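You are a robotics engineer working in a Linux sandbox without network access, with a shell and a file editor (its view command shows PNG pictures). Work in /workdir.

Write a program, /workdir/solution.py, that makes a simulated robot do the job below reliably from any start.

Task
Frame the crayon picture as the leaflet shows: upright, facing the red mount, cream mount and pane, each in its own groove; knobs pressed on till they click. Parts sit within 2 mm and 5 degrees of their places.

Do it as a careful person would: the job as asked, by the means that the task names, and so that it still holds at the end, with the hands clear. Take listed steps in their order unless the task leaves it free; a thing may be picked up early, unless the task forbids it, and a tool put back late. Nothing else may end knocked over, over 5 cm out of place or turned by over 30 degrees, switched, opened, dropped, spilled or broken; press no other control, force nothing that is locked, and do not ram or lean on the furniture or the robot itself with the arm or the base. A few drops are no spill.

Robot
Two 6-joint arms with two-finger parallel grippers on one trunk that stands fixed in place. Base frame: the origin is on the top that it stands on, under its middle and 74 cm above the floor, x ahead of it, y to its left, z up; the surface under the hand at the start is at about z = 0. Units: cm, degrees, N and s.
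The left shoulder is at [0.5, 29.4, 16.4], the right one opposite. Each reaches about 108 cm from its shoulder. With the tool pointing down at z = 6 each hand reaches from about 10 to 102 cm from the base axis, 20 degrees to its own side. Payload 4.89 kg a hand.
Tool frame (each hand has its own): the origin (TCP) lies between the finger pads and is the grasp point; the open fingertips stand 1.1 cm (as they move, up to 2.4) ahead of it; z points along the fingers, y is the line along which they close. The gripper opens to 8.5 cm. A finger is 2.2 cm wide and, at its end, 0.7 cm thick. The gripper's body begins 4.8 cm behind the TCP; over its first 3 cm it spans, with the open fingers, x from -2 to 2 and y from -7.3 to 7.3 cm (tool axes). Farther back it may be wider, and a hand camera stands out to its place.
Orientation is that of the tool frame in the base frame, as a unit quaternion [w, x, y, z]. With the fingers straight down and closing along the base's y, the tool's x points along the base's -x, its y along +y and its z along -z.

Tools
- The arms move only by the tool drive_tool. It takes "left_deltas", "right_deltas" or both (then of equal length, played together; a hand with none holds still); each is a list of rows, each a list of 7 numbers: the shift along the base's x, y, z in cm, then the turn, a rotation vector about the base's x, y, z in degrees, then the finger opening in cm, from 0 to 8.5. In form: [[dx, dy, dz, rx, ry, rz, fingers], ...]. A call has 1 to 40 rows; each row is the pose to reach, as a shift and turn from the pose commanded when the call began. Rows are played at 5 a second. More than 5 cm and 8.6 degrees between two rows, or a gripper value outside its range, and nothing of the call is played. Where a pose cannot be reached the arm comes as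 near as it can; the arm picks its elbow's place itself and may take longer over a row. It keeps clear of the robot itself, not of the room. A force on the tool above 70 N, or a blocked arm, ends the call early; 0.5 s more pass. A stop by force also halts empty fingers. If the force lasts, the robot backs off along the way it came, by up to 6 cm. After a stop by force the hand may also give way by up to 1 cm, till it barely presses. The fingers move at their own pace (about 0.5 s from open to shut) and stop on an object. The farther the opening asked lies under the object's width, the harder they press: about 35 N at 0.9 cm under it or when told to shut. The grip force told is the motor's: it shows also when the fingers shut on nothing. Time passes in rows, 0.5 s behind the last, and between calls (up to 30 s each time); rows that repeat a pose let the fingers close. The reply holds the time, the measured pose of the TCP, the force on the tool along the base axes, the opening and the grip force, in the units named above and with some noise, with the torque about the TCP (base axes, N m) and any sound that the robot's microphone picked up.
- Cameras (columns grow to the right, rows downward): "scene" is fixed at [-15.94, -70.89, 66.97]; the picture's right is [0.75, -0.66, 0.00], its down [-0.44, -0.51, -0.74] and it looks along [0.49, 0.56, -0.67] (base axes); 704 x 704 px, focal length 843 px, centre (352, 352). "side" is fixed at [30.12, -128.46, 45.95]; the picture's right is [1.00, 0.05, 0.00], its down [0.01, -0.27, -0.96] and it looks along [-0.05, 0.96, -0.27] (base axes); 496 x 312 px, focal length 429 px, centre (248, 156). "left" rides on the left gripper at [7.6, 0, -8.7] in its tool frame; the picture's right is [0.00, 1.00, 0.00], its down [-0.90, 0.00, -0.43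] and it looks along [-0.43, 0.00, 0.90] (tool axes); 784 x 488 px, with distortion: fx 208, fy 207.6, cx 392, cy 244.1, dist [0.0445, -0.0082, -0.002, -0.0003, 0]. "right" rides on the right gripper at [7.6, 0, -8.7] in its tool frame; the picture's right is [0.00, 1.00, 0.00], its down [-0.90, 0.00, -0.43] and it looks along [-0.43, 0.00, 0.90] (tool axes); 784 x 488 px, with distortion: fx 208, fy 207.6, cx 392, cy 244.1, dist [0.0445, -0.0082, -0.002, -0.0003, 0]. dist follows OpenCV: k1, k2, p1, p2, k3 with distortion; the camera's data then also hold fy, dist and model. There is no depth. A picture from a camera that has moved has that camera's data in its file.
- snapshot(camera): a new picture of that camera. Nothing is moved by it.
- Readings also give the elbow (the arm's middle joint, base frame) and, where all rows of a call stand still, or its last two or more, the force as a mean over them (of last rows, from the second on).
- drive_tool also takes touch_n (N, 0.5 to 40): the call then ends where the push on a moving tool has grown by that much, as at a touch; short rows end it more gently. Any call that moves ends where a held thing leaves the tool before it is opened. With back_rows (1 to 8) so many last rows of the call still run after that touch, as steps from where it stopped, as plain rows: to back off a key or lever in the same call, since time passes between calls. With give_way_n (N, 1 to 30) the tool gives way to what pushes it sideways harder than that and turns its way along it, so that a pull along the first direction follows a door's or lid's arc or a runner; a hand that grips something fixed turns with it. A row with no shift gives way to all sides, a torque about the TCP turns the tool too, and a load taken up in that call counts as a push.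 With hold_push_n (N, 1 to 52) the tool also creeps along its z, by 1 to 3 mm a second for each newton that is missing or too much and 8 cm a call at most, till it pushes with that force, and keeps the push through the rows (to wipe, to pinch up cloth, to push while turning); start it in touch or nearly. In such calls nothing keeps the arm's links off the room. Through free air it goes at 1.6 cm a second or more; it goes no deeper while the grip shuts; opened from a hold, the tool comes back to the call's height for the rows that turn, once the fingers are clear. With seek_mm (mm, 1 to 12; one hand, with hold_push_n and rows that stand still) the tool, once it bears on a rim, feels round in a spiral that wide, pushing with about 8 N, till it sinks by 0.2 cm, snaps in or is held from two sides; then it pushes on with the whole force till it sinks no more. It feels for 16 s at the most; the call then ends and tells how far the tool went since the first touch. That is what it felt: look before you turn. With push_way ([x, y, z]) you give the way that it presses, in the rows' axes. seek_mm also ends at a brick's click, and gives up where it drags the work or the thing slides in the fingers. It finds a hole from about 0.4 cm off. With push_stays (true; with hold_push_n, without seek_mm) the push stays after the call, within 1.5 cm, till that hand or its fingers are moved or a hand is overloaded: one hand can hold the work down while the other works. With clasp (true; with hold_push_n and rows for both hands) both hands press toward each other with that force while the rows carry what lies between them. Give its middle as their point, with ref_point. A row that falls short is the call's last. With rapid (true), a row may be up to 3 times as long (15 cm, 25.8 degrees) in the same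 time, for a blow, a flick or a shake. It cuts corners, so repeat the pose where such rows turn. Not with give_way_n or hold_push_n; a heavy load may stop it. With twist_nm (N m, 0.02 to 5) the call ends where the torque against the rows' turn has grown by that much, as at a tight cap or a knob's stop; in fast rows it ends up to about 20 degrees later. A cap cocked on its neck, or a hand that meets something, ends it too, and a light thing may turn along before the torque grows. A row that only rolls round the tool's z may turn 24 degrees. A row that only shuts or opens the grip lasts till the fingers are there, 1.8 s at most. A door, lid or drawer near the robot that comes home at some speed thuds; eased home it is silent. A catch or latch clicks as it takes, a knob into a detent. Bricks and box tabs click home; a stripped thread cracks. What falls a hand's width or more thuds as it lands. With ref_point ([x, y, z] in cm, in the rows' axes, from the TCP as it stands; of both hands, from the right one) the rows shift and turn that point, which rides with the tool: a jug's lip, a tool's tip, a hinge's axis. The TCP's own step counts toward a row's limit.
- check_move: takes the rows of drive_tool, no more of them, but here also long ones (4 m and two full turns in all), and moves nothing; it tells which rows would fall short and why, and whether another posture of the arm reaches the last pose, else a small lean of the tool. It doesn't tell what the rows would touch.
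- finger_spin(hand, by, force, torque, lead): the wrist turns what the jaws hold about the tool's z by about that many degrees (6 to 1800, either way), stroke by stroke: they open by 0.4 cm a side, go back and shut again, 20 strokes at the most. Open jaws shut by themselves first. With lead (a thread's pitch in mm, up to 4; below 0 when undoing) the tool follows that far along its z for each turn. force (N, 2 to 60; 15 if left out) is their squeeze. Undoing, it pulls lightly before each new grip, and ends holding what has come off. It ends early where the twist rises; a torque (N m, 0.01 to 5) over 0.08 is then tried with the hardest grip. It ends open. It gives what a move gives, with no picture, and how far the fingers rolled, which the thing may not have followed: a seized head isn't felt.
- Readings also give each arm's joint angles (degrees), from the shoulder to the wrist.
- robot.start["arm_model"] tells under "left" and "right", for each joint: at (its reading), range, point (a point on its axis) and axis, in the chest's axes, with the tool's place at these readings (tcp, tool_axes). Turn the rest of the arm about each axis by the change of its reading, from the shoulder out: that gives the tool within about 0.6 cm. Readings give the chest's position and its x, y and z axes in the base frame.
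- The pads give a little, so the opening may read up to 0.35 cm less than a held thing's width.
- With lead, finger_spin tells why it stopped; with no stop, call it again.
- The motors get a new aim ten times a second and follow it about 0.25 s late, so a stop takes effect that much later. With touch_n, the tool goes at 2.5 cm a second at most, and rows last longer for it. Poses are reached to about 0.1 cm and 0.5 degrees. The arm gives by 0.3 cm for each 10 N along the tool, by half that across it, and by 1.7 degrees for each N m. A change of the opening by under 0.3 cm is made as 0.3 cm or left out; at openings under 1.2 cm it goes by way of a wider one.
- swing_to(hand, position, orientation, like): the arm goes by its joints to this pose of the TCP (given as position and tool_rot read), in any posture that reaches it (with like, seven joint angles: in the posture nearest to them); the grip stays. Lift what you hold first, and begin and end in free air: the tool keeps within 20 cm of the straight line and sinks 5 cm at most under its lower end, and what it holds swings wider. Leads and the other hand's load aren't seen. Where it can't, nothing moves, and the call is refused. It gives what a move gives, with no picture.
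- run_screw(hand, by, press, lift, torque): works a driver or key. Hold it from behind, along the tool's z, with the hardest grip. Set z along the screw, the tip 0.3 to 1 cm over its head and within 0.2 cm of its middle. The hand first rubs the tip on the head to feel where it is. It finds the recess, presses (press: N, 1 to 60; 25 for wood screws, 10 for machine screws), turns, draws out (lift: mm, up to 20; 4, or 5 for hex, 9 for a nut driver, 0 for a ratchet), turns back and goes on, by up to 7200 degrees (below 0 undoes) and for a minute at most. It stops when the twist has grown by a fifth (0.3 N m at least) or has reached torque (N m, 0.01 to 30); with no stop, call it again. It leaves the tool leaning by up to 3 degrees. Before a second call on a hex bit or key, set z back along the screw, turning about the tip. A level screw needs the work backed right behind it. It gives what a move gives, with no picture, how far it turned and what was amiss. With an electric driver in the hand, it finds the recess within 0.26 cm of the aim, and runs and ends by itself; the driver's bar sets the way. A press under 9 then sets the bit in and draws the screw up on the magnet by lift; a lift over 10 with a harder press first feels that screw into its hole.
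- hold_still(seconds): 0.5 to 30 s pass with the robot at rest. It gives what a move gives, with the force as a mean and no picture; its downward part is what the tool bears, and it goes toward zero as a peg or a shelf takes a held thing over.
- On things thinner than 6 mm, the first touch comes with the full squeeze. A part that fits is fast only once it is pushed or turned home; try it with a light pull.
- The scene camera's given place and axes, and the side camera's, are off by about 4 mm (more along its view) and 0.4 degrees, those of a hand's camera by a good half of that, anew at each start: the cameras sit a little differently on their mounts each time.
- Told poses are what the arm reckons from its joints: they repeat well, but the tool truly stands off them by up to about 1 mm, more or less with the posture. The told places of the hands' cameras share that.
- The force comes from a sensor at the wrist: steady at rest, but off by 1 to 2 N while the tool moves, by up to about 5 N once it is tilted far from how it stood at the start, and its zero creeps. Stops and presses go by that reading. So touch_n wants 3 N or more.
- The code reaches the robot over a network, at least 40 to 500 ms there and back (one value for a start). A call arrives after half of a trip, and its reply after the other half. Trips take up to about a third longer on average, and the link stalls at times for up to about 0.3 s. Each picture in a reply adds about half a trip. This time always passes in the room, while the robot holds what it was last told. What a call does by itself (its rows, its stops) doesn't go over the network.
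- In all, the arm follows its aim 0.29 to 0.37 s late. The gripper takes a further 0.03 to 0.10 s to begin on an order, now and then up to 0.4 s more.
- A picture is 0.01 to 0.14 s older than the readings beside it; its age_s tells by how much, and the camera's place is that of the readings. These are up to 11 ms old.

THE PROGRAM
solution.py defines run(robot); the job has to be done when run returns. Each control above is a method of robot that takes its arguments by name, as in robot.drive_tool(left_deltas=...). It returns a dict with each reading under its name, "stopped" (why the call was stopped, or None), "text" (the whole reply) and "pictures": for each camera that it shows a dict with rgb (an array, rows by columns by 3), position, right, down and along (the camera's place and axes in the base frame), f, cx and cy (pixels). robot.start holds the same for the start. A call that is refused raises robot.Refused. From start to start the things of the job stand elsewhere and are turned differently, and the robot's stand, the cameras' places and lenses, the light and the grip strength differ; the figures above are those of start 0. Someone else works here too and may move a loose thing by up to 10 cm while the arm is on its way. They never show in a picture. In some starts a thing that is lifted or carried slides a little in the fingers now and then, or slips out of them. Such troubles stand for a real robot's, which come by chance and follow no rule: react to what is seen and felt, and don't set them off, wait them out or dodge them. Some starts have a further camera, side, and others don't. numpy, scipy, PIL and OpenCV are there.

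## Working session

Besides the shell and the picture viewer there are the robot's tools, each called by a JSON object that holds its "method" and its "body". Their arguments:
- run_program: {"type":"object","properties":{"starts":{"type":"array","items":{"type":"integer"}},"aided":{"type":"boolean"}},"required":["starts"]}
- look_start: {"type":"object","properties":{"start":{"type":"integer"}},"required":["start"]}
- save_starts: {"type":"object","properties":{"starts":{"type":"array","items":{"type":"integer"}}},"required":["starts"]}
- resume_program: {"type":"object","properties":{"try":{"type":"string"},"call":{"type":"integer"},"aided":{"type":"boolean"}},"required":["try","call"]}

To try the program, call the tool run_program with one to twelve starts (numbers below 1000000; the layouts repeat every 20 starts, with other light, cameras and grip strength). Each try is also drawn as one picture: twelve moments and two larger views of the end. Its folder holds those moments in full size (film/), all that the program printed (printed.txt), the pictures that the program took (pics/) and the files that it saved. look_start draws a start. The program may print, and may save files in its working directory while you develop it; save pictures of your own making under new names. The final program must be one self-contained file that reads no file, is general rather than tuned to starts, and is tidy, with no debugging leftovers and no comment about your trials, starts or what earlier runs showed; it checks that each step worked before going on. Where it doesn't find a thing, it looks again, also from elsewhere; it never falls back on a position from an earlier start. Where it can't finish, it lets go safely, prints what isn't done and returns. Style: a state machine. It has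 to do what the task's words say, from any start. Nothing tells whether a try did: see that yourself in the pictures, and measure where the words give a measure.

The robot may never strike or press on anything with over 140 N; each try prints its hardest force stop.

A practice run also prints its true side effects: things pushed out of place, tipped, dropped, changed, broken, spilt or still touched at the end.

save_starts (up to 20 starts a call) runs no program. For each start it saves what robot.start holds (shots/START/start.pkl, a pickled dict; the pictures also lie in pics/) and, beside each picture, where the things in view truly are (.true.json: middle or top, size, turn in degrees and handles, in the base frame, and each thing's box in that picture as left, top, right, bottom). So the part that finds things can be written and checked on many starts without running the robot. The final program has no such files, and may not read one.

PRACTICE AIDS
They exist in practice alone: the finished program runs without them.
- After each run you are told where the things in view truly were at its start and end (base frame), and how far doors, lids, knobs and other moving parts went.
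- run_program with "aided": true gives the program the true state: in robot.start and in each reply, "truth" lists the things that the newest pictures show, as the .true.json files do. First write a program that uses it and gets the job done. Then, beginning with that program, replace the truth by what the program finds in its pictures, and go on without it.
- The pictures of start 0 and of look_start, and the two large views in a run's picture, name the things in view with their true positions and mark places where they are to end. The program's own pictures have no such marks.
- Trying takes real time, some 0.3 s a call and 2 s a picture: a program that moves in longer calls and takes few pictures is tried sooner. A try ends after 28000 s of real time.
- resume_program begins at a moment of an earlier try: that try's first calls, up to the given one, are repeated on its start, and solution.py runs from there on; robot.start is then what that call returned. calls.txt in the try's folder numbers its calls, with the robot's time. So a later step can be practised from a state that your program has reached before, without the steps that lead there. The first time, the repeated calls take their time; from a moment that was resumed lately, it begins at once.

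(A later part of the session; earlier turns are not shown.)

```bash
cd /workdir && cat src/a_base.py src/b_shapes.py src/c_vision.py
```

```text
import itertools
import re
from dataclasses import dataclass
from enum import Enum

import cv2
import numpy as np
from scipy import ndimage
from scipy.sparse import csgraph
from scipy.spatial.transform import Rotation

HANDS = ("left", "right")
OTHER = {"left": "right", "right": "left"}
SIDE = {"left": 1, "right": -1}
UP = np.array([0.0, 0.0, 1.0])


class Trouble(Exception):
    """A step did not work; the state machine decides what to try next."""


# --------------------------------------------------------------------------
# Rigid transforms (4 x 4, cm and degrees)
# --------------------------------------------------------------------------

def rigid(position=(0, 0, 0), rotation=None):
    pose = np.eye(4)
    pose[:3, 3] = position
    if rotation is not None:
        pose[:3, :3] = rotation
    return pose


def shift(x=0.0, y=0.0, z=0.0):
    return rigid((x, y, z))


def turn(x=0.0, y=0.0, z=0.0):
    """A turn by the rotation vector (x, y, z)."""
    return rigid(rotation=cv2.Rodrigues(np.radians([x, y, z]))[0])


def nudge(step):
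    """The transform of a six-vector: a shift, then a rotation vector."""
    return shift(*step[:3]) @ turn(*step[3:])


def nudges(steps):
    """The transforms of many six-vectors."""
    poses = np.tile(np.eye(4), (len(steps), 1, 1))
    poses[:, :3, 3], poses[:, :3, :3] = steps[:, :3], Rotation.from_rotvec(steps[:, 3:], degrees=True).as_matrix()
    return poses


def about(pivot, move):
    """A move that is given in the axes of a pivot."""
    return pivot @ move @ inverse(pivot)


def rotvec(rotation):
    return Rotation.from_matrix(rotation).as_rotvec(degrees=True)


def gap(first, second):
    """The six-vector that leads from one pose to another, in the first one's axes."""
    between = inverse(first) @ second
    return np.r_[between[:3, 3], rotvec(between[:3, :3])]


def within(first, second, distance, angle):
    off = gap(first, second)
    return np.linalg.norm(off[:3]) < distance and np.linalg.norm(off[3:]) < angle


def inverse(pose):
    return rigid(-pose[:3, :3].T @ pose[:3, 3], pose[:3, :3].T)


def carry(pose, points):
    return np.asarray(points, float) @ pose[:3, :3].T + pose[:3, 3]


def yaw_of(pose):
    return np.degrees(np.arctan2(pose[1, 0], pose[0, 0]))


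def tilt_of(pose):
    return np.degrees(np.arccos(np.clip(pose[2, 2], -1, 1)))


def wrap(angle):
    return (angle + 180) % 360 - 180


def flat(x, y, z, yaw):
    """An upright pose."""
    return shift(x, y, z) @ turn(z=yaw)


def hand_pose(position, yaw, lean=0.0):
    """Fingers down, the camera on the side opposite to yaw, the wrist leaning toward yaw."""
    return rigid(position) @ turn(z=yaw) @ turn(y=180 + lean)


def box(x, y, z):
    """A box as its lowest and its highest corner; a single number is a half width."""
    spans = [(-s, s) if np.isscalar(s) else sorted(s) for s in (x, y, z)]
    return np.array(spans, float).T


# --------------------------------------------------------------------------
# The kit's shapes
# --------------------------------------------------------------------------

class Shape:
    """What a thing looks like.

    lines: straight edges; details: edges on the +x face, which blur together when seen from aside;
    clouds: convex bodies, of which only the outline counts;
    solids: boxes that hide what lies behind; bulk: boxes to keep clear of;
    marks: pairs of a cue (a colour or an edge) and the points that show it;
    sketch: the few long edges by which it is known from afar.
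    """

    def __init__(self, lines=(), clouds=(), solids=(), bulk=None, marks=(), details=(), sketch=()):
        self.lines, self.details, self.sketch = (np.array(edges, float).reshape(-1, 2, 3)
                                                 for edges in (lines, details, sketch))
        self.clouds, self.solids, self.marks = list(clouds), list(solids), list(marks)
        self.bulk = self.solids if bulk is None else bulk
        if self.bulk:
            self.corners = np.vstack([grid(*part.T) for part in self.bulk])
            self.centre = shift(*self.bulk[0].mean(0))

    def edges(self, eye):
        """All edges as seen from eye."""
        result = [self.lines] + [self.details] * bool(eye[0] > 1 + 0.7 * abs(eye[1]))
        for cloud in self.clouds:
            ahead = cloud.mean(0) - eye
            across = np.linalg.svd(ahead[None])[2][1:]
            rays = cloud - eye
            image = 1e3 * (rays @ across.T) / np.maximum(rays @ ahead, 1e-3)[:, None] * np.linalg.norm(ahead)
            result.append(loop(cloud[cv2.convexHull(image.astype(np.float32), returnPoints=False)[:, 0]]))
        return np.concatenate(result)

    def spheres(self):
        """Spheres that fill the bulk."""
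        result = []
        for low, high in self.bulk:
            radius = np.clip((high - low).min() / 2, 0.3, 1.2)
            inset = np.minimum(0.7 * radius, (high - low) / 2)
            counts = np.ceil((high - low - 2 * inset) / 2.2).astype(int) + 1
            points = grid(*[np.linspace(a, b, n) for a, b, n in zip(low + inset, high - inset, counts)])
            result.append(np.c_[points, np.full(len(points), radius)])
        return np.vstack(result)


def grid(xs, ys, zs):
    return np.array(list(itertools.product(*map(np.atleast_1d, (xs, ys, zs)))), float)


def loop(corners):
    corners = np.array(corners, float)
    return np.stack([corners, np.roll(corners, -1, axis=0)], axis=1)


def ring(x, radius, z, count=14):
    angles = np.arange(count) * 2 * np.pi / count
    return np.c_[x + radius * np.cos(angles), radius * np.sin(angles), np.full(count, z)]


def lathe(x, profile):
    return np.vstack([ring(x, radius, z, 20) for radius, z in profile])


def rectangle(x, y, z, middle=0.0):
    return loop([(middle - x, -y, z), (middle + x, -y, z), (middle + x, y, z), (middle - x, y, z)])


def box_edges(x, y, height):
    bottom, top = rectangle(x, y, 0), rectangle(x, y, height)
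    return np.concatenate([bottom, top, np.stack([bottom[:, 0], top[:, 0]], axis=1)])


def outline_marks(x, y, z):
    return [("edge x", grid((-x, x), np.linspace(-0.8, 0.8, 7) * y, z)),
            ("edge y", grid(np.linspace(-0.85, 0.85, 9) * x, (-y, y), z))]


BOARD_TOP, RACK_FLOOR = 1.8, 0.6
FOOT_TOP, SOCKET_X, SOCKET_DEPTH = 2.6, 9.0, 1.4
POST_TOP, PEG_TOP, PEG_X = 13.8, 16.4, -0.3
GROOVES, GROOVE_END = (-1.05, -0.35, 0.35, 1.05), 2.65
SHEET_HALF, SHEET_TOP = 8.52, 12.08
RAIL_TOP, RAIL_HOLE_X = 1.4, 9.3
KNOB_TOP = 1.7


def board_shape():
    return Shape(box_edges(12.5, 15, BOARD_TOP), solids=[box(12.5, 15, (0, BOARD_TOP))],
                 marks=[("wood", grid((-11, -4, 3, 11), (-13.5, -12, -2, 12, 13.5), BOARD_TOP))]
                 + outline_marks(12.5, 15, BOARD_TOP))


def foot_shape():
    sockets = [rectangle(1.05, 1.85, FOOT_TOP, x) for x in (-SOCKET_X, SOCKET_X)]
    return Shape(np.concatenate([box_edges(12.5, 5.5, FOOT_TOP)[4:]] + sockets),
                 solids=[box(12.5, 5.5, (0, FOOT_TOP))],
                 marks=[("grey", grid(np.linspace(-11, 11, 7), (-4, 4), FOOT_TOP)),
                        ("edge x", grid((-10.05, -7.95, 7.95, 10.05), (-0.9, 0.9), FOOT_TOP))]
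                 + outline_marks(12.5, 5.5, FOOT_TOP))


def post_shape():
    """Upright on its origin, the grooves facing +x."""
    body = np.delete(box_edges(1, 1.8, POST_TOP), 5, axis=0)
    grooves = [[(1, y + side, 2.5), (1, y + side, POST_TOP - 0.6)] for y in GROOVES for side in (-0.135, 0.135)]
    funnels = [[(0.25, -1.3, POST_TOP), (0.25, 1.3, POST_TOP)]]
    peg = lathe(PEG_X, [(0.4, POST_TOP), (0.4, PEG_TOP - 0.1), (0.3, PEG_TOP)])
    solids = [box(1, 1.8, (0, POST_TOP)), box((PEG_X - 0.26, PEG_X + 0.26), 0.26, (POST_TOP, PEG_TOP - 0.1))]
    return Shape(np.concatenate([body, funnels]), [peg], solids, details=grooves, sketch=box_edges(1, 1.8, POST_TOP),
                 marks=[("walnut", grid(0, (-1, 1), z)) for z in (2.5, 7.5, 13)])


def sheet_shape(window=None, clear=False):
    """Upright on its origin; the picture's drawing faces +y."""
    slab = box(SHEET_HALF, 0.09, (0, SHEET_TOP))
    outline = loop([(-SHEET_HALF, 0, 0), (SHEET_HALF, 0, 0), (SHEET_HALF, 0, SHEET_TOP), (-SHEET_HALF, 0, SHEET_TOP)])
    lines, solids = outline[:0], [] if clear else [slab]
    if window:
        x, bar = SHEET_HALF - window[0], window[1]
        lines = loop([(-x, 0, bar), (x, 0, bar), (x, 0, SHEET_TOP - bar), (-x, 0, SHEET_TOP - bar)])
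        solids = [box((s * (x + 0.1), s * SHEET_HALF), 0.09, (0, SHEET_TOP)) for s in (-1, 1)]
        solids += [box(SHEET_HALF, 0.09, z) for z in ((0, bar - 0.1), (SHEET_TOP - bar + 0.1, SHEET_TOP))]
    return Shape(lines, [grid(*slab.T)], solids, [slab], sketch=np.concatenate([outline, lines]))


def rail_shape():
    holes = [loop(ring(x, 0.54, z, 10)) for x in (-RAIL_HOLE_X, RAIL_HOLE_X) for z in (0, RAIL_TOP)]
    body = box_edges(10.6, 1.8, RAIL_TOP)
    return Shape(np.concatenate([body] + holes), solids=[box(10.6, 1.8, (0, RAIL_TOP))], sketch=body,
                 marks=[("walnut", grid(np.linspace(-8, 8, 5), (-0.9, 0.9), RAIL_TOP / 2))])


def knob_shape():
    body = lathe(0, [(1.02, 0), (1.09, 0.3), (1.09, 1.1), (0.89, 1.55), (0.5, KNOB_TOP)])
    return Shape(loop(ring(0, 0.44, 0, 8)), [body], [box(0.7, 0.7, (0, 1.4))], [box(1.1, 1.1, (0, KNOB_TOP))],
                 marks=[("brass", ring(0, 0.7, 0.9, 10)), ("not brass", ring(0, 2.2, 0.9, 10))])


def leaflet_shape():
    """The front edge along y through the origin, the page leaning back toward +x."""
    page = np.array([(0, -21, 0.1), (0, 21, 0.1), (14, 21, 26.5), (14, -21, 26.5)])
    steps = [box((x, 20), 21.3, (0, (x + 2) * 26.5 / 14)) for x in np.arange(0, 14, 2.0)]
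    margin = np.array([(0.53 * z, y, z) for z in (1.5, 6) for y in (-20.2, -1, 20.2)])
    return Shape(loop(page), bulk=steps,
                 marks=[("white", margin), ("grey", grid(-1.2, (-15, -5, 5, 15), 0)),
                        ("not white", grid(1.5, (-23, 23), 1.5)), ("edge x", grid(0, np.linspace(-19, 19, 9), 0))])


def slot_shape():
    return Shape([[(-SHEET_HALF, 0, BOARD_TOP - RACK_FLOOR), (SHEET_HALF, 0, BOARD_TOP - RACK_FLOOR)]])


SHAPES = {"foot": foot_shape(), "board": board_shape(), "leaflet": leaflet_shape(), "post": post_shape(),
          "picture": sheet_shape(), "red mount": sheet_shape((2.05, 1.52)), "cream mount": sheet_shape((1.45, 0.92)),
          "pane": sheet_shape(clear=True), "rail": rail_shape(), "knob": knob_shape(), "slot": slot_shape()}
SHEETS = ("picture", "red mount", "cream mount", "pane")
ORDER = ("post", "post") + SHEETS + ("rail", "knob", "knob")

# The places that the two boards have for their parts.
CRADLES = (("post", flat(-1, 6, RACK_FLOOR, 0)), ("post", flat(6.5, 6, RACK_FLOOR, 0)), ("rail", flat(-8, 0, 2.6, 90)),
           ("knob", flat(-1, -6, BOARD_TOP, 0)), ("knob", flat(6.5, -6, BOARD_TOP, 0)))
SLOTS = tuple(shift(0, y, RACK_FLOOR) for y in (-10.5, -4.3, 1.9, 8.1))


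# --------------------------------------------------------------------------
# Pictures, and fitting shapes to their edges
# --------------------------------------------------------------------------

CAMERA_MOUNT = shift(7.6, 0, -8.75) @ turn(y=-25.5) @ turn(z=90)
PROFILE_STEP = 0.5
UNIT_STEPS = [nudge(1e-3 * row) for row in np.eye(6)]


def fingertip(opening):
    """How far the fingertips stand ahead of the TCP."""
    return 5.715 * np.sqrt(1 - (opening / 11.43 - 0.103) ** 2) - 3.285


def gripper_boxes(opening):
    """What the gripper hides, in the tool frame."""
    half, tip = opening / 2, fingertip(opening)
    boxes = [box(3.9, 4.5, (-16, -6.8)), box(2.0, 4.5, (-8, -4.8))]
    for side in (-1, 1):
        boxes += [box(1.15, (side * half, side * (half + 0.8)), (tip - 4, tip + 0.03)),
                  box(1.15, (side * (half + 0.7), side * (half + 1.6)), (tip - 4, tip - 0.3)),
                  box(2.0, (side * half, side * (half + 3.4)), (-8, tip - 3.5)),
                  box(2.0, (side * half, side * 7.4), (-8, tip - 5.5))]
    return boxes


class Unknown:
    """A pose that pictures can correct; sigma tells how far it may be from its guess."""

    def __init__(self, pose, sigma=(0,) * 6):
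        self.pose, self.pivot = pose, np.eye(4)
        self.expect(sigma)

    def expect(self, sigma):
        self.guess, self.sigma = self.pose.copy(), np.array(sigma, float)

    def stepped(self, step):
        return self.pose @ about(self.pivot, step)

    def strayed(self):
        return gap(self.guess @ self.pivot, self.pose @ self.pivot)


class Thing(Unknown):
    """A shape whose pose is given in the room, on its parent thing, or in a hand's tool frame."""

    def __init__(self, name, pose, parent=None):
        super().__init__(pose)
        self.name, self.shape, self.parent = name, SHAPES[name], parent

    def world(self, tools=None):
        if self.parent in HANDS:
            return tools[self.parent] @ self.pose
        return self.pose if self.parent is None else self.parent.world() @ self.pose


class View:
    """One picture of a hand camera, with both hands as they stood."""

    def __init__(self, picture, hand, tools, openings, mount):
        self.hand, self.tools, self.openings, self.mount = hand, tools, openings, mount
        self.offset = Unknown(np.eye(4))
        self.focal = np.array([picture["f"], picture.get("fy", picture["f"])])
        self.centre = np.array([picture["cx"], picture["cy"]]) - 0.5
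        self.dist = picture.get("dist", np.zeros(5))
        self.rgb = np.asarray(picture["rgb"], np.float32)
        smooth = cv2.GaussianBlur(self.rgb, (0, 0), 0.6)
        self.tone = 12 * np.sqrt(smooth + 20)
        grain = self.tone - cv2.GaussianBlur(self.tone, (0, 0), 1.5)
        self.faint = 0.5 + 1.2 * float(np.median(np.abs(grain)))
        self.colours = None

    def tool(self, hand):
        return self.tools[hand] @ self.offset.pose if hand == self.hand else self.tools[hand]

    def camera(self):
        return self.tool(self.hand) @ self.mount.pose

    def seen(self, thing):
        """The thing's pose in the camera's axes."""
        return inverse(self.camera()) @ thing.world({hand: self.tool(hand) for hand in HANDS})

    def pixels(self, points):
        """Pixels of points given in the camera's axes; far outside for what is out of view."""
        depth = np.maximum(points[..., 2], 1e-6)
        x, y = points[..., 0] / depth, points[..., 1] / depth
        ahead = x * x + y * y < 4.5
        x, y = np.where(ahead, x, 0), np.where(ahead, y, 0)
        r2 = x * x + y * y
        k1, k2, p1, p2, k3 = self.dist
        radial = 1 + r2 * (k1 + r2 * (k2 + r2 * k3))
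        u = x * radial + 2 * p1 * x * y + p2 * (r2 + 2 * x * x)
        v = y * radial + 2 * p2 * x * y + p1 * (r2 + 2 * y * y)
        return np.where(ahead[..., None], np.stack([u, v], -1) * self.focal + self.centre, -1e3)

    def inside(self, pixels, margin=4):
        size = np.array(self.rgb.shape[1::-1])
        return np.all((pixels > margin) & (pixels < size - 1 - margin), axis=-1)

    def depth(self, rays, things):
        """How many of its own lengths each ray (camera axes) runs till it meets a gripper or a thing."""
        to_camera = inverse(self.camera())
        solids = [(to_camera @ self.tool(h), gripper_boxes(self.openings[h]), 0.05) for h in HANDS]
        solids += [(self.seen(thing), thing.shape.solids, 0.04) for thing in things]
        return np.min([first_hit(rays, *solid) for solid in solids], axis=0)

    def hidden(self, points, things, own=None):
        """Which points (camera axes) lie behind a gripper, one of the things or their own thing."""
        blocked = self.depth(points, things) < 1 - 0.3 / np.linalg.norm(points, axis=-1)
        return blocked | (first_hit(points, self.seen(own), own.shape.solids, -0.03) < 1) if own else blocked


def first_hit(rays, pose, boxes, grow):
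    eye, runs = inverse(pose)[:3, 3], pose[:3, :3].T @ rays.reshape(-1, 3).T
    reciprocal = 1 / np.where(np.abs(runs) < 1e-9, 1e-9, runs)
    nearest = np.full(runs.shape[1], 1e3)
    for low, high in boxes:
        a, b = (low - grow - eye)[:, None] * reciprocal, (high + grow - eye)[:, None] * reciprocal
        enter, leave = np.minimum(a, b).max(0), np.maximum(a, b).min(0)
        nearest = np.where((enter < leave) & (enter > 0), np.minimum(enter, nearest), nearest)
    return nearest.reshape(rays.shape[:-1])


def sample(image, pixels):
    """Bilinear values of an image at an array of pixels."""
    count = pixels[..., 0].size
    padded = np.zeros((-(-count // 1024) * 1024, 2), np.float32)
    padded[:count] = pixels.reshape(-1, 2)
    values = cv2.remap(image, padded.reshape(-1, 1024, 2), None, cv2.INTER_LINEAR,
                       borderMode=cv2.BORDER_REPLICATE)
    return values.reshape((-1,) + image.shape[2:])[:count].reshape(pixels.shape[:-1] + image.shape[2:])


class Trace:
    """The visible edges of one thing in one view, and the contrast found across them."""

    def __init__(self, view, thing, things, reach):
        self.view, self.thing = view, thing
        pose = view.seen(thing)
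        edges = thing.shape.edges(inverse(pose)[:3, 3])
        spans = np.linalg.norm(edges[:, 1] - edges[:, 0], axis=1)
        ranges = np.linalg.norm(carry(pose, edges.mean(1)), axis=1)
        counts = np.clip(np.round(spans / ranges * view.focal[0] / 7), 1, 30).astype(int)
        self.edge = np.repeat(np.arange(len(edges)), counts)
        along = np.concatenate([(np.arange(n) + 0.5) / n for n in counts])
        start, run = edges[self.edge, 0], (edges[:, 1] - edges[:, 0])[self.edge]
        points = start + run * along[:, None]
        half = 0.4 * run / counts[self.edge, None]
        ends = np.stack([carry(pose, points - half), carry(pose, points + half)])
        tips = view.pixels(ends)
        tangent = tips[1] - tips[0]
        length = np.linalg.norm(tangent, axis=1)
        keep = view.inside(tips).all(0) & (length > 1.0)
        keep &= ~view.hidden(ends, [t for t in things if t is not thing], thing).any(0)
        self.points, self.edge, tangent = points[keep], self.edge[keep], tangent[keep]
        self.way = np.abs(run[keep]).argmax(1)
        self.normal = tangent[:, ::-1] * (1, -1) / length[keep, None]
        self.origin = self.project()
        self.weight = np.minimum(length[keep] / 5, 1) / self.crowding(length[keep]) ** 2
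        self.offsets = np.arange(-reach, reach + 0.01, PROFILE_STEP)
        self.profile = self.contrast(tangent) if keep.any() else np.zeros((0, len(self.offsets)))

    def crowding(self, lengths):
        """For each sample, about how many edges run too close beside it to be told apart."""
        between = self.origin[None] - self.origin[:, None]
        across = np.abs(np.einsum("ijk,ik->ij", between, self.normal))
        beside = np.linalg.norm(between, axis=-1) < np.hypot(across, 0.63 * lengths[None])
        beside &= (self.edge[None] != self.edge[:, None]) & (np.abs(self.normal @ self.normal.T) > 0.9)
        return 1 + np.sum(beside * np.clip(3.2 - across, 0, 1), axis=1)

    def contrast(self, tangent):
        offsets = np.r_[self.offsets[0] - PROFILE_STEP, self.offsets, self.offsets[-1] + PROFILE_STEP]
        strip = (self.origin[:, None, None] + offsets[None, :, None, None] * self.normal[:, None, None]
                 + np.linspace(-0.5, 0.5, 5)[None, None, :, None] * tangent[:, None, None])
        tones = sample(self.view.tone, strip).mean(2)
        return np.linalg.norm(tones[:, 2:] - tones[:, :-2], axis=-1) / np.sqrt(3)

    def project(self):
        return self.view.pixels(carry(self.view.seen(self.thing), self.points))

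    def moved(self):
        """How far each sample has gone across its edge since the picture was read."""
        return np.sum((self.project() - self.origin) * self.normal, axis=1)

    def slopes(self, unknowns):
        """Pixels across each edge for a unit step in each of the unknowns' six ways."""
        base, result = self.moved(), np.zeros((len(self.points), 6 * len(unknowns)))
        for index, unknown in enumerate(unknowns):
            if unknown in (self.thing, self.thing.parent, self.view.offset, self.view.mount):
                pose = unknown.pose
                for way in np.flatnonzero(unknown.sigma):
                    unknown.pose = unknown.stepped(UNIT_STEPS[way])
                    result[:, 6 * index + way] = (self.moved() - base) * 1e3
                    unknown.pose = pose
        return result

    def peaks(self):
        """Places across each edge where the contrast peaks, and how clear each peak is."""
        left, middle, right = self.profile[:, :-2], self.profile[:, 1:-1], self.profile[:, 2:]
        is_peak = (middle > left) & (middle >= right)
        bend = np.minimum(left - 2 * middle + right, -1e-6)
        places = self.offsets[1:-1] + PROFILE_STEP * np.clip(0.5 * (left - right) / bend, -1, 1)
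        rival = 0.25 * ndimage.maximum_filter1d(middle, 13, axis=1)
        clear = middle ** 2 / (middle ** 2 + (1.5 * self.view.faint) ** 2 + rival ** 2)
        return places, np.where(is_peak, clear, 0)

    def match(self, width):
        """Each sample's distance to the best peak within about width pixels, and its worth."""
        places, clear = self.peaks()
        apart = places - self.moved()[:, None]
        worth = clear / (1 + (apart / width) ** 2) ** 2
        best = worth.argmax(1)[:, None]
        return np.take_along_axis(apart, best, 1)[:, 0], np.take_along_axis(worth, best, 1)[:, 0]


def agreement(traces, unseen=0.0):
    """How well the pictures show the traced edges, from 0 to 1. Edges of each direction count alike."""
    ways, weights = (np.concatenate([getattr(t, name) for t in traces] + [[]]) for name in ("way", "weight"))
    if weights.sum() < 4:
        return unseen
    worth = np.concatenate([t.match(2.0)[1] for t in traces if len(t.points)])
    amounts = np.bincount(ways.astype(int), weights)
    return float(np.average(worth, weights=weights / np.maximum(amounts, 12)[ways.astype(int)]))


def support(thing, views, things, unseen=0.0):
    return agreement([Trace(view, thing, things, 6) for view in views], unseen)


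def search(thing, views, things, spread):
    """Move a thing to where its edges meet the most contrast, within spread (six half ranges)."""
    ways = np.flatnonzero(spread)
    spread, kept = np.array(spread, float)[ways], thing.sigma
    thing.sigma = np.isin(np.arange(6), ways).astype(float)
    traces = [Trace(view, thing, things, 24) for view in views]
    slopes = np.vstack([t.slopes([thing])[:, ways] for t in traces])
    thing.sigma = kept
    if len(slopes) < 4:
        return
    weight = np.concatenate([t.weight for t in traces])
    ridges = np.vstack([np.pad(t.peaks()[1], ((0, 0), (1, 1))) for t in traces])
    rows, middle = np.arange(len(slopes)), ridges.shape[1] // 2
    chance = np.random.default_rng(0)
    starts = np.vstack([np.zeros(len(ways)), chance.uniform(-1, 1, (2500, len(ways)))])
    for blur, scatter in ((2.0, 0.2), (1.3, 0.07), (0.8, 0.025), (0.8, 0)):
        kernel = np.exp(-0.5 * (np.arange(-12, 13) * PROFILE_STEP / blur) ** 2)
        padded = np.pad(ridges, ((0, 0), (12, 12)))
        field = np.max([k * padded[:, i:i + ridges.shape[1]] for i, k in enumerate(kernel)], axis=0)
        columns = np.round((starts * spread) @ slopes.T / PROFILE_STEP).astype(int) + middle
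        scores = field[rows, np.clip(columns, 0, 2 * middle)] @ weight / weight.sum()
        best = starts[np.argsort(0.01 * (starts ** 2).sum(1) - scores)[:25]]
        starts = np.vstack([best, np.repeat(best, 50, 0) + chance.normal(0, scatter, (1250, len(ways)))])
    step = np.zeros(6)
    step[ways] = best[0] * spread
    thing.pose = thing.stepped(nudge(step))


def refine(fitted, views, things, widths=(2.0, 1.2, 0.8)):
    """Least-squares fit of all free poses to the edges; returns each fitted thing's support."""
    unknowns = list(fitted) + [v.offset for v in views] + list({id(v.mount): v.mount for v in views}.values())
    unknowns = [u for u in unknowns if u.sigma.any()]
    sigma = np.concatenate([u.sigma for u in unknowns] + [np.zeros(0)])
    free = sigma > 0
    for width in widths:
        traces = [Trace(view, thing, things, 6) for view in views for thing in fitted]
        traces = [t for t in traces if len(t.points)]
        if not traces or not free.any():
            break
        slopes = np.vstack([t.slopes(unknowns) for t in traces])[:, free]
        for _ in range(4):
            apart, worth = map(np.concatenate, zip(*[t.match(width) for t in traces]))
            weight = worth * np.concatenate([t.weight for t in traces]) / 0.7 ** 2
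            off = np.concatenate([u.strayed() for u in unknowns])[free]
            normal = slopes.T @ (slopes * weight[:, None]) + np.diag(sigma[free] ** -2)
            step = np.zeros(len(sigma))
            step[free] = np.linalg.solve(normal, slopes.T @ (weight * apart) - off / sigma[free] ** 2)
            for unknown, own_step in zip(unknowns, step.reshape(-1, 6)):
                unknown.pose = unknown.stepped(nudge(own_step))
    return [agreement([t for t in traces if t.thing is thing]) for thing in fitted]
```

```bash
cd /workdir && cat src/d_find.py src/d_hunt.py src/e_arm.py
```

```text
# --------------------------------------------------------------------------
# Finding things anywhere on the table
# --------------------------------------------------------------------------

CELL = 0.3
TABLE_X, TABLE_Y = np.arange(2, 70, CELL), np.arange(-78, 72, CELL)


def ramp(value, zero, one):
    return np.clip((value - zero) / (one - zero), 0, 1)


def colours(view):
    """How much each pixel has of each of the kit's colours, with the table taken as grey."""
    if view.colours is None:
        tones = np.log(cv2.GaussianBlur(view.rgb, (0, 0), 0.8) + 4)
        upper = tones[:len(tones) // 2:3, ::3].reshape(-1, 3)
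        upper = upper[upper.mean(1) > np.log(50)]
        vivid = np.ptp(upper, axis=1)
        tones = tones - np.median(upper[vivid <= np.percentile(vivid, 25)], axis=0)
        red, yellow, light = tones[..., 0] - tones[..., 1], tones[..., 1] - tones[..., 2], tones.mean(2)
        dull = np.maximum(np.abs(red), np.abs(yellow))
        found = {
            "wood": ramp(yellow, 0.1, 0.2) * ramp(red - 0.75 * yellow, 0.05, 0) * ramp(light, -0.6, -0.3),
            "walnut": ramp(red, 0.08, 0.18) * ramp(red - 0.68 * yellow, -0.03, 0.04) * ramp(red, 0.85, 0.7),
            "brass": ramp(yellow, 0.38, 0.55) * ramp(red - 0.45 * yellow, 0.06, -0.02) * ramp(light, -1.2, -0.8),
            "red": ramp(red, 0.5, 0.8),
            "grey": ramp(dull, 0.16, 0.08) * ramp(light, 0.4, 0.2),
            "white": ramp(dull, 0.22, 0.14) * ramp(light, 0.1, 0.35),
            "sky": ramp(red + yellow, -0.02, -0.12),
        }
        found.update({"not " + name: 1 - found[name] for name in ("brass", "white")})
        view.colours = {name: value.astype(np.float32) for name, value in found.items()}
    return view.colours


def colour_share(colour, thing, points, views, things):
    """The mean of a colour over those of a thing's points that the views show, or None."""
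    values = []
    for view in views:
        seen = carry(view.seen(thing), points)
        pixels = view.pixels(seen)
        clear = view.inside(pixels) & ~view.hidden(seen, [t for t in things if t is not thing])
        values += list(sample(colours(view)[colour], pixels)[clear])
    return float(np.mean(values)) if values else None


def looks_right(thing, views, things):
    """How well the thing's colours are shown where it is thought to be, from 0 to 1."""
    shares = [colour_share(cue, thing, points, views, things)
              for cue, points in thing.shape.marks if not cue.startswith("edge")]
    return min((share for share in shares if share is not None), default=1.0)


class TopView:
    """Pictures laid out on level planes over the table, to slide shapes over."""

    def __init__(self, views):
        self.views, self.planes, self.maps = views, {}, {}

    def plane(self, height):
        if height not in self.planes:
            x, y = np.meshgrid(TABLE_X, TABLE_Y, indexing="ij")
            layers = []
            for view in self.views:
                points = carry(inverse(view.camera()), np.stack([x, y, np.full_like(x, height)], -1))
                pixels = view.pixels(points)
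                clear = np.kron(~view.hidden(points[::3, ::3], []), np.ones((3, 3), bool))[:len(x), :x.shape[1]]
                clear = ndimage.binary_erosion(clear & view.inside(pixels), iterations=2)
                layers.append((view, pixels, clear.astype(np.float32)))
            self.planes[height] = layers
        return self.planes[height]

    def fuse(self, height, layers):
        weights = [clear for _, _, clear in self.plane(height)]
        return (sum(w * layer for w, layer in zip(weights, layers)) + 0.003) / (sum(weights) + 0.01)

    def colour(self, name, height):
        if (name, height) not in self.maps:
            layers = [sample(colours(view)[name], pixels) for view, pixels, _ in self.plane(height)]
            self.maps[name, height] = self.fuse(height, layers)
        return self.maps[name, height]

    def edge(self, direction, height):
        """How clearly an edge runs across the direction (degrees) at or next to each cell."""
        if ("edge", height) not in self.maps:
            tensors = []
            for view, pixels, _ in self.plane(height):
                dx, dy = np.gradient(sample(view.tone, pixels) / view.faint, axis=(0, 1))
                tensors.append([cv2.blur(t.mean(2), (2, 2)) for t in (dx * dx - dy * dy, 2 * dx * dy)])
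            self.maps["edge", height] = tensors
        c, s = float(np.cos(np.radians(2 * direction))), float(np.sin(np.radians(2 * direction)))
        energies = [np.maximum(c * a + s * b, 0) for a, b in self.maps["edge", height]]
        return self.fuse(height, [cv2.dilate(e / (e + 6), np.ones((3, 3), np.uint8)) for e in energies])

    def candidates(self, shape, rest, yaws, count=4):
        """The likeliest poses of a shape that lies as rest says, turned by one of the yaws."""
        best = np.zeros((len(TABLE_X), len(TABLE_Y)), np.float32)
        best_yaw, border = np.zeros_like(best), 90
        for yaw in yaws:
            pose, score = turn(z=yaw) @ rest, 1.0
            for cue, points in shape.marks:
                points, total = carry(pose, points), 0.0
                for height in set(np.round(points[:, 2], 1)):
                    if cue.startswith("edge"):
                        axis = pose[:3, "xy".index(cue[-1])]
                        field = self.edge(np.degrees(np.arctan2(axis[1], axis[0])), height)
                    else:
                        field = self.colour(cue, height)
                    field = np.pad(field, border)
                    level = points[np.round(points[:, 2], 1) == height]
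                    for i, j in np.round(level[:, :2] / CELL).astype(int) + border:
                        total = total + field[i:i + best.shape[0], j:j + best.shape[1]]
                score = score * total / len(points)
            best_yaw[score > best] = yaw
            best = np.maximum(best, score)
        best = best ** (1 / len(shape.marks))
        result = []
        for _ in range(count):
            i, j = np.unravel_index(cv2.blur(best, (2, 2)).argmax(), best.shape)
            if best[i, j] > 0.25:
                result.append(flat(TABLE_X[i], TABLE_Y[j], 0, best_yaw[i, j]) @ rest)
            best[max(i - 9, 0):i + 10, max(j - 9, 0):j + 10] = 0
        return result


# --------------------------------------------------------------------------
# Finding a part that lies any way up
# --------------------------------------------------------------------------

DIRECTIONS, UNSEEN = 8, 0.3
FACES = np.array([turn(), turn(x=180), turn(x=90), turn(x=-90), turn(y=90), turn(y=-90)])


class Evidence:
    """The edges of a picture that the known things do not account for, sorted by their direction."""

    def __init__(self, view, known):
        self.view, self.fields = view, {}
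        height, width = view.tone.shape[:2]
        pixels = np.stack(np.meshgrid(np.arange(0, width, 2.0), np.arange(0, height, 2.0)), -1)
        lens = np.array([[view.focal[0], 0, view.centre[0]], [0, view.focal[1], view.centre[1]], [0, 0, 1]])
        rays = cv2.undistortPoints(pixels.reshape(-1, 1, 2), lens, np.array(view.dist, float))
        rays = np.c_[rays[:, 0], np.ones(len(rays))].reshape(*pixels.shape[:2], 3)
        depth = view.depth(rays, known)
        for leaflet in (thing for thing in known if thing.name == "leaflet"):
            depth[first_hit(rays, view.seen(leaflet), leaflet.shape.bulk, 0) < depth] = 0
        self.depth = depth.repeat(2, 0).repeat(2, 1)[:height, :width].astype(np.float32)

        fresh = np.ones((height, width), np.uint8)
        for thing in known:
            trace = Trace(view, thing, known, 1)
            along = 7 * trace.normal[:, ::-1] * (1, -1)
            strokes = np.round(np.stack([trace.origin - along, trace.origin + along], 1)).astype(np.int32)
            cv2.polylines(fresh, strokes, False, 0, 4)

        dy, dx = np.gradient((view.tone - cv2.GaussianBlur(view.tone, (0, 0), 2.5)) / view.faint, axis=(0, 1))
        x, y = np.meshgrid(*[np.arange(-7, 8)] * 2)
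        energies = []
        for angle in np.arange(DIRECTIONS) * np.pi / DIRECTIONS:
            c, s = float(np.cos(angle)), float(np.sin(angle))
            line = np.exp(-0.5 * (((c * x + s * y) / 3) ** 2 + ((c * y - s * x) / 0.6) ** 2)).astype(np.float32)
            energies.append(np.square(cv2.filter2D(c * dy - s * dx, -1, line / line.sum())).mean(2))
        strongest = np.max(energies, 0)
        rival = 0.15 * cv2.dilate(strongest, np.ones((7, 7), np.uint8)) + 0.25
        clutter = 8 * cv2.GaussianBlur(np.median(energies, 0), (0, 0), 6)
        self.ridges = [fresh * energy / (strongest + rival + clutter) for energy in energies]

    def field(self, blur):
        """The ridges, each widened to about blur pixels."""
        if blur not in self.fields:
            disc = cv2.getStructuringElement(cv2.MORPH_ELLIPSE, (2 * round(blur) + 1,) * 2)
            self.fields[blur] = np.array([cv2.GaussianBlur(cv2.dilate(ridge, disc), (0, 0), 0.3 + blur / 2)
                                          for ridge in self.ridges])
        return self.fields[blur]

    def spots(self, pixels, depths):
        """Rows and columns of the pixels, and whether what lies there is in sight."""
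        sighted = self.view.inside(pixels)
        columns, rows = np.moveaxis(np.where(sighted[..., None], pixels + 0.5, 0).astype(np.int32), -1, 0)
        return rows, columns, sighted & (depths < self.depth[rows, columns] + 0.6)

    def rate(self, shape, poses, blur):
        """For each pose a row: how well the picture shows the shape's edges and colours there."""
        poses = (inverse(self.view.camera()) @ poses).astype(np.float32)

        def project(points):
            seen = np.einsum("nij,kj->nki", poses[:, :3, :3], points.astype(np.float32), optimize=True)
            seen += poses[:, None, :3, 3]
            return self.view.pixels(seen), seen[..., 2]

        cues = []
        if len(shape.sketch):
            lengths = np.linalg.norm(shape.sketch[:, 1] - shape.sketch[:, 0], axis=1)
            pieces = [np.linspace(*edge, int(length // 3.5) + 2) for edge, length in zip(shape.sketch, lengths)]
            starts, ends = (np.vstack([piece[span] for piece in pieces]) for span in (np.s_[:-1], np.s_[1:]))
            middles = (starts + ends) / 2
            (pixels, depths), (ahead, _) = project(middles), project(0.9 * middles + 0.1 * ends)
            run = ahead - pixels
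            bins = np.round(np.arctan2(run[..., 1], run[..., 0]) * DIRECTIONS / np.pi).astype(np.int32) % DIRECTIONS
            rows, columns, sighted = self.spots(pixels, depths)
            eyes = -np.einsum("nji,nj->ni", poses[:, :3, :3], poses[:, :3, 3])
            outward = np.isclose(middles, shape.bulk[0][1]) * 1.0 - np.isclose(middles, shape.bulk[0][0])
            facing = np.any(outward * (eyes[:, None] - middles) > 0, axis=-1) | (np.abs(outward).sum(1) < 2)
            values = np.where(sighted, self.field(blur)[bins, rows, columns], UNSEEN)
            cues.append(np.sum(values * facing, 1) / np.maximum(facing.sum(1), 1))
        for colour, points in shape.marks:
            rows, columns, sighted = self.spots(*project(points))
            cues.append(np.where(sighted, colours(self.view)[colour][rows, columns], UNSEEN).mean(1))
        return np.transpose(cues)


def resting_poses(shape, near, count):
    """Poses by chance in which a shape might have come to rest, most of them near a place."""
    chance = np.random.default_rng(3)
    heights = np.ptp(shape.corners @ FACES[:, 2, :3].T, axis=0)
    likely = 1 / (heights + 3)
    tilts = chance.normal(0, 1, (count, 3)) * (1, 1, 0) * chance.choice((0, 8, 25), (count, 1))
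    yaws = chance.uniform(0, 360, (count, 1)) * UP
    poses = nudges(np.c_[0 * yaws, yaws]) @ nudges(np.c_[0 * tilts, tilts])
    poses = poses @ FACES[chance.choice(len(FACES), count, p=likely / likely.sum())]
    poses[:, :2, 3] = near[:2] + chance.normal(0, 1, (count, 2)) * chance.choice((5, 10, 25), (count, 1))
    poses = poses @ inverse(shape.centre)
    floors = chance.choice((0, 0, RACK_FLOOR, BOARD_TOP, BOARD_TOP, FOOT_TOP), count)
    poses[:, 2, 3] = floors - (poses[:, 2, :3] @ shape.corners.T).min(1)
    return poses


def hunt(shape, evidence, poses, pivot, ways, count):
    """Let the best of many guessed poses climb by random steps about the pivot; returns the best few."""
    chance = np.random.default_rng(4)

    def rate(guesses, blur):
        lots = np.array_split(guesses, len(guesses) // 8000 + 1)
        return np.concatenate([np.mean([seen.rate(shape, lot, blur) for seen in evidence], 0).prod(1) for lot in lots])

    scores = rate(poses, 6)
    for keep, blur, stride in ((600, 6, 1), (400, 6, 1), (250, 4, 0.8), (150, 4, 0.6), (100, 2, 0.4), (70, 2, 0.3),
                               (50, 1, 0.2), (50, 1, 0.1)):
        poses = poses[np.argsort(-scores)[:keep]]
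        steps = chance.normal(0, stride, (len(poses), 50, 6)) * ways * (chance.random((len(poses), 50, 6)) < 0.6)
        steps[:, 0] = 0
        tries = poses.repeat(50, 0) @ about(pivot, nudges(steps.reshape(-1, 6)))
        rates = rate(tries, blur).reshape(-1, 50)
        poses, scores = tries[50 * np.arange(len(poses)) + rates.argmax(1)], rates.max(1)
    best = []
    for pose in poses[np.argsort(-scores)]:
        if all(np.linalg.norm(gap(pose @ shape.centre, other @ shape.centre)[:3]) > 0.8 for other in best):
            best.append(pose)
    return best[:count]


# --------------------------------------------------------------------------
# The arms' bulk, to keep them off the room, each other and themselves
# --------------------------------------------------------------------------

UPPER_ARM, FOREARM, WRIST_OFFSET, WRIST_LINK, WRIST_TO_TCP = 42.5, 39.2, 13.4, 10.0, 24.2
PALM = np.vstack([np.c_[grid((-1, 0, 1), (-2, 0, 2), -5.8), np.full(9, 1.0)],
                  [(0, 0, -11, 4.4), (8.0, 0, -10.3, 3.0), (5.0, 0, -12.5, 2.0)]])


def beads(start, end, radius, count):
    """Spheres (x, y, z, radius) strung from start to end."""
    return np.c_[np.linspace(start, end, count), np.full(count, radius)]


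TRUNK = np.vstack([beads((0, 0, 4), (0, 0, 14), 7.5, 3), beads((0, 0, 16), (-16, 0, 72), 4.5, 14)])


def hand_spheres(opening):
    """The gripper and its camera in the tool frame, without the finger pads."""
    half, tip = opening / 2, fingertip(opening)
    spheres = [beads((0, 0, -8.6), (0, 0, -17), 4.4, 4), [(8.0, 0, -10.3, 3.0), (5.0, 0, -12.5, 2.0)]]
    for side in (-1, 1):
        spheres += [beads((0, side * (half + 1.1), tip - 4.6), (0, side * 5.0, -6.5), 2.0, 3)]
    return np.vstack(spheres)


def pad_spheres(opening):
    half, tip, sides = opening / 2, fingertip(opening), np.array([-1, 1])
    layers = [(grid((-1.1, 1.1), np.r_[sides * half, sides * (half + 0.7)], tip), 0),
              (grid((-0.75, 0, 0.75), sides * (half + 0.35), tip - np.linspace(0.35, 3.4, 6)), 0.35),
              (grid((-0.5, 0.5), sides * (half + 0.9), tip - 2.7), 0.6)]
    return np.vstack([np.c_[points, np.full(len(points), radius)] for points, radius in layers])


def place_spheres(pose, spheres):
    return np.c_[carry(pose, spheres[:, :3]), spheres[:, 3]]


def sphere_gap(first, second):
    distance = np.linalg.norm(first[:, None, :3] - second[None, :, :3], axis=-1)
    return float((distance - first[:, None, 3] - second[None, :, 3]).min())


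def box_gap(spheres, pose, boxes):
    boxes = np.array(boxes)
    local = carry(inverse(pose), spheres[:, :3])[:, None]
    beyond = np.maximum(boxes[None, :, 0] - local, local - boxes[None, :, 1])
    distance = np.linalg.norm(np.maximum(beyond, 0), axis=-1) + np.minimum(beyond.max(-1), 0)
    return float((distance - spheres[:, None, 3]).min())


class Posture:
    """Where an arm's links are, elbow up, when its tool has a given pose."""

    def __init__(self, shoulder, tool, opening):
        side, axis = np.sign(shoulder[1]), tool[:3, 2]
        wrist = tool[:3, 3] - WRIST_TO_TCP * axis
        out = (wrist - shoulder)[:2]
        span = np.linalg.norm(out)
        heading = np.arctan2(out[1], out[0]) + side * np.arcsin(min(WRIST_OFFSET / span, 1))
        ahead = np.array([np.cos(heading), np.sin(heading), 0])
        inward = side * np.array([ahead[1], -ahead[0], 0])
        link = side * np.cross(inward, axis)
        square = np.linalg.norm(link)
        link /= max(square, 1e-6)
        knuckle = wrist - WRIST_LINK * link
        far, high = (knuckle - shoulder) @ ahead, knuckle[2] - shoulder[2]
        stretch = np.hypot(far, high)
        bend = (UPPER_ARM ** 2 + stretch ** 2 - FOREARM ** 2) / (2 * UPPER_ARM * stretch)
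        rise = np.arctan2(high, far) + np.arccos(np.clip(bend, -1, 1))
        elbow = shoulder + UPPER_ARM * (np.cos(rise) * ahead + np.sin(rise) * UP)

        self.heading = side * np.degrees(heading)
        self.roll = np.degrees(np.arctan2(link @ tool[:3, 1], -link @ tool[:3, 0]))
        self.reached = (span > WRIST_OFFSET + 3 and 16 < stretch < UPPER_ARM + FOREARM - 2
                        and square > 0.35 and abs(self.roll) < 172 and np.degrees(rise) < 175)
        self.root = np.vstack([beads(shoulder - 14 * UP, shoulder + 1 * UP, 6.8, 4),
                               beads(shoulder + 4 * inward, shoulder + 15.8 * inward, 6.2, 4),
                               beads(shoulder + 13.8 * inward, elbow + 13.8 * inward, 5.2, 12)])
        self.middle = np.vstack([beads(elbow + 2 * inward, elbow + 15 * inward, 6.0, 4),
                                 beads(elbow + 0.7 * inward, knuckle - 12.7 * inward, 4.3, 12),
                                 beads(knuckle - 14 * inward, knuckle, 4.3, 5)])
        self.end = np.vstack([beads(knuckle - link, wrist + link, 4.3, 4),
                              beads(wrist - 2 * axis, wrist + 6 * axis, 4.3, 3),
                              place_spheres(tool, hand_spheres(opening))])
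        self.pads = place_spheres(tool, pad_spheres(opening))
        self.spheres = np.vstack([self.root, self.middle, self.end])

    def own_gap(self):
        return min(sphere_gap(np.vstack([self.end, self.pads]), self.root),
                   sphere_gap(self.end[7:], self.middle[:16]))
```

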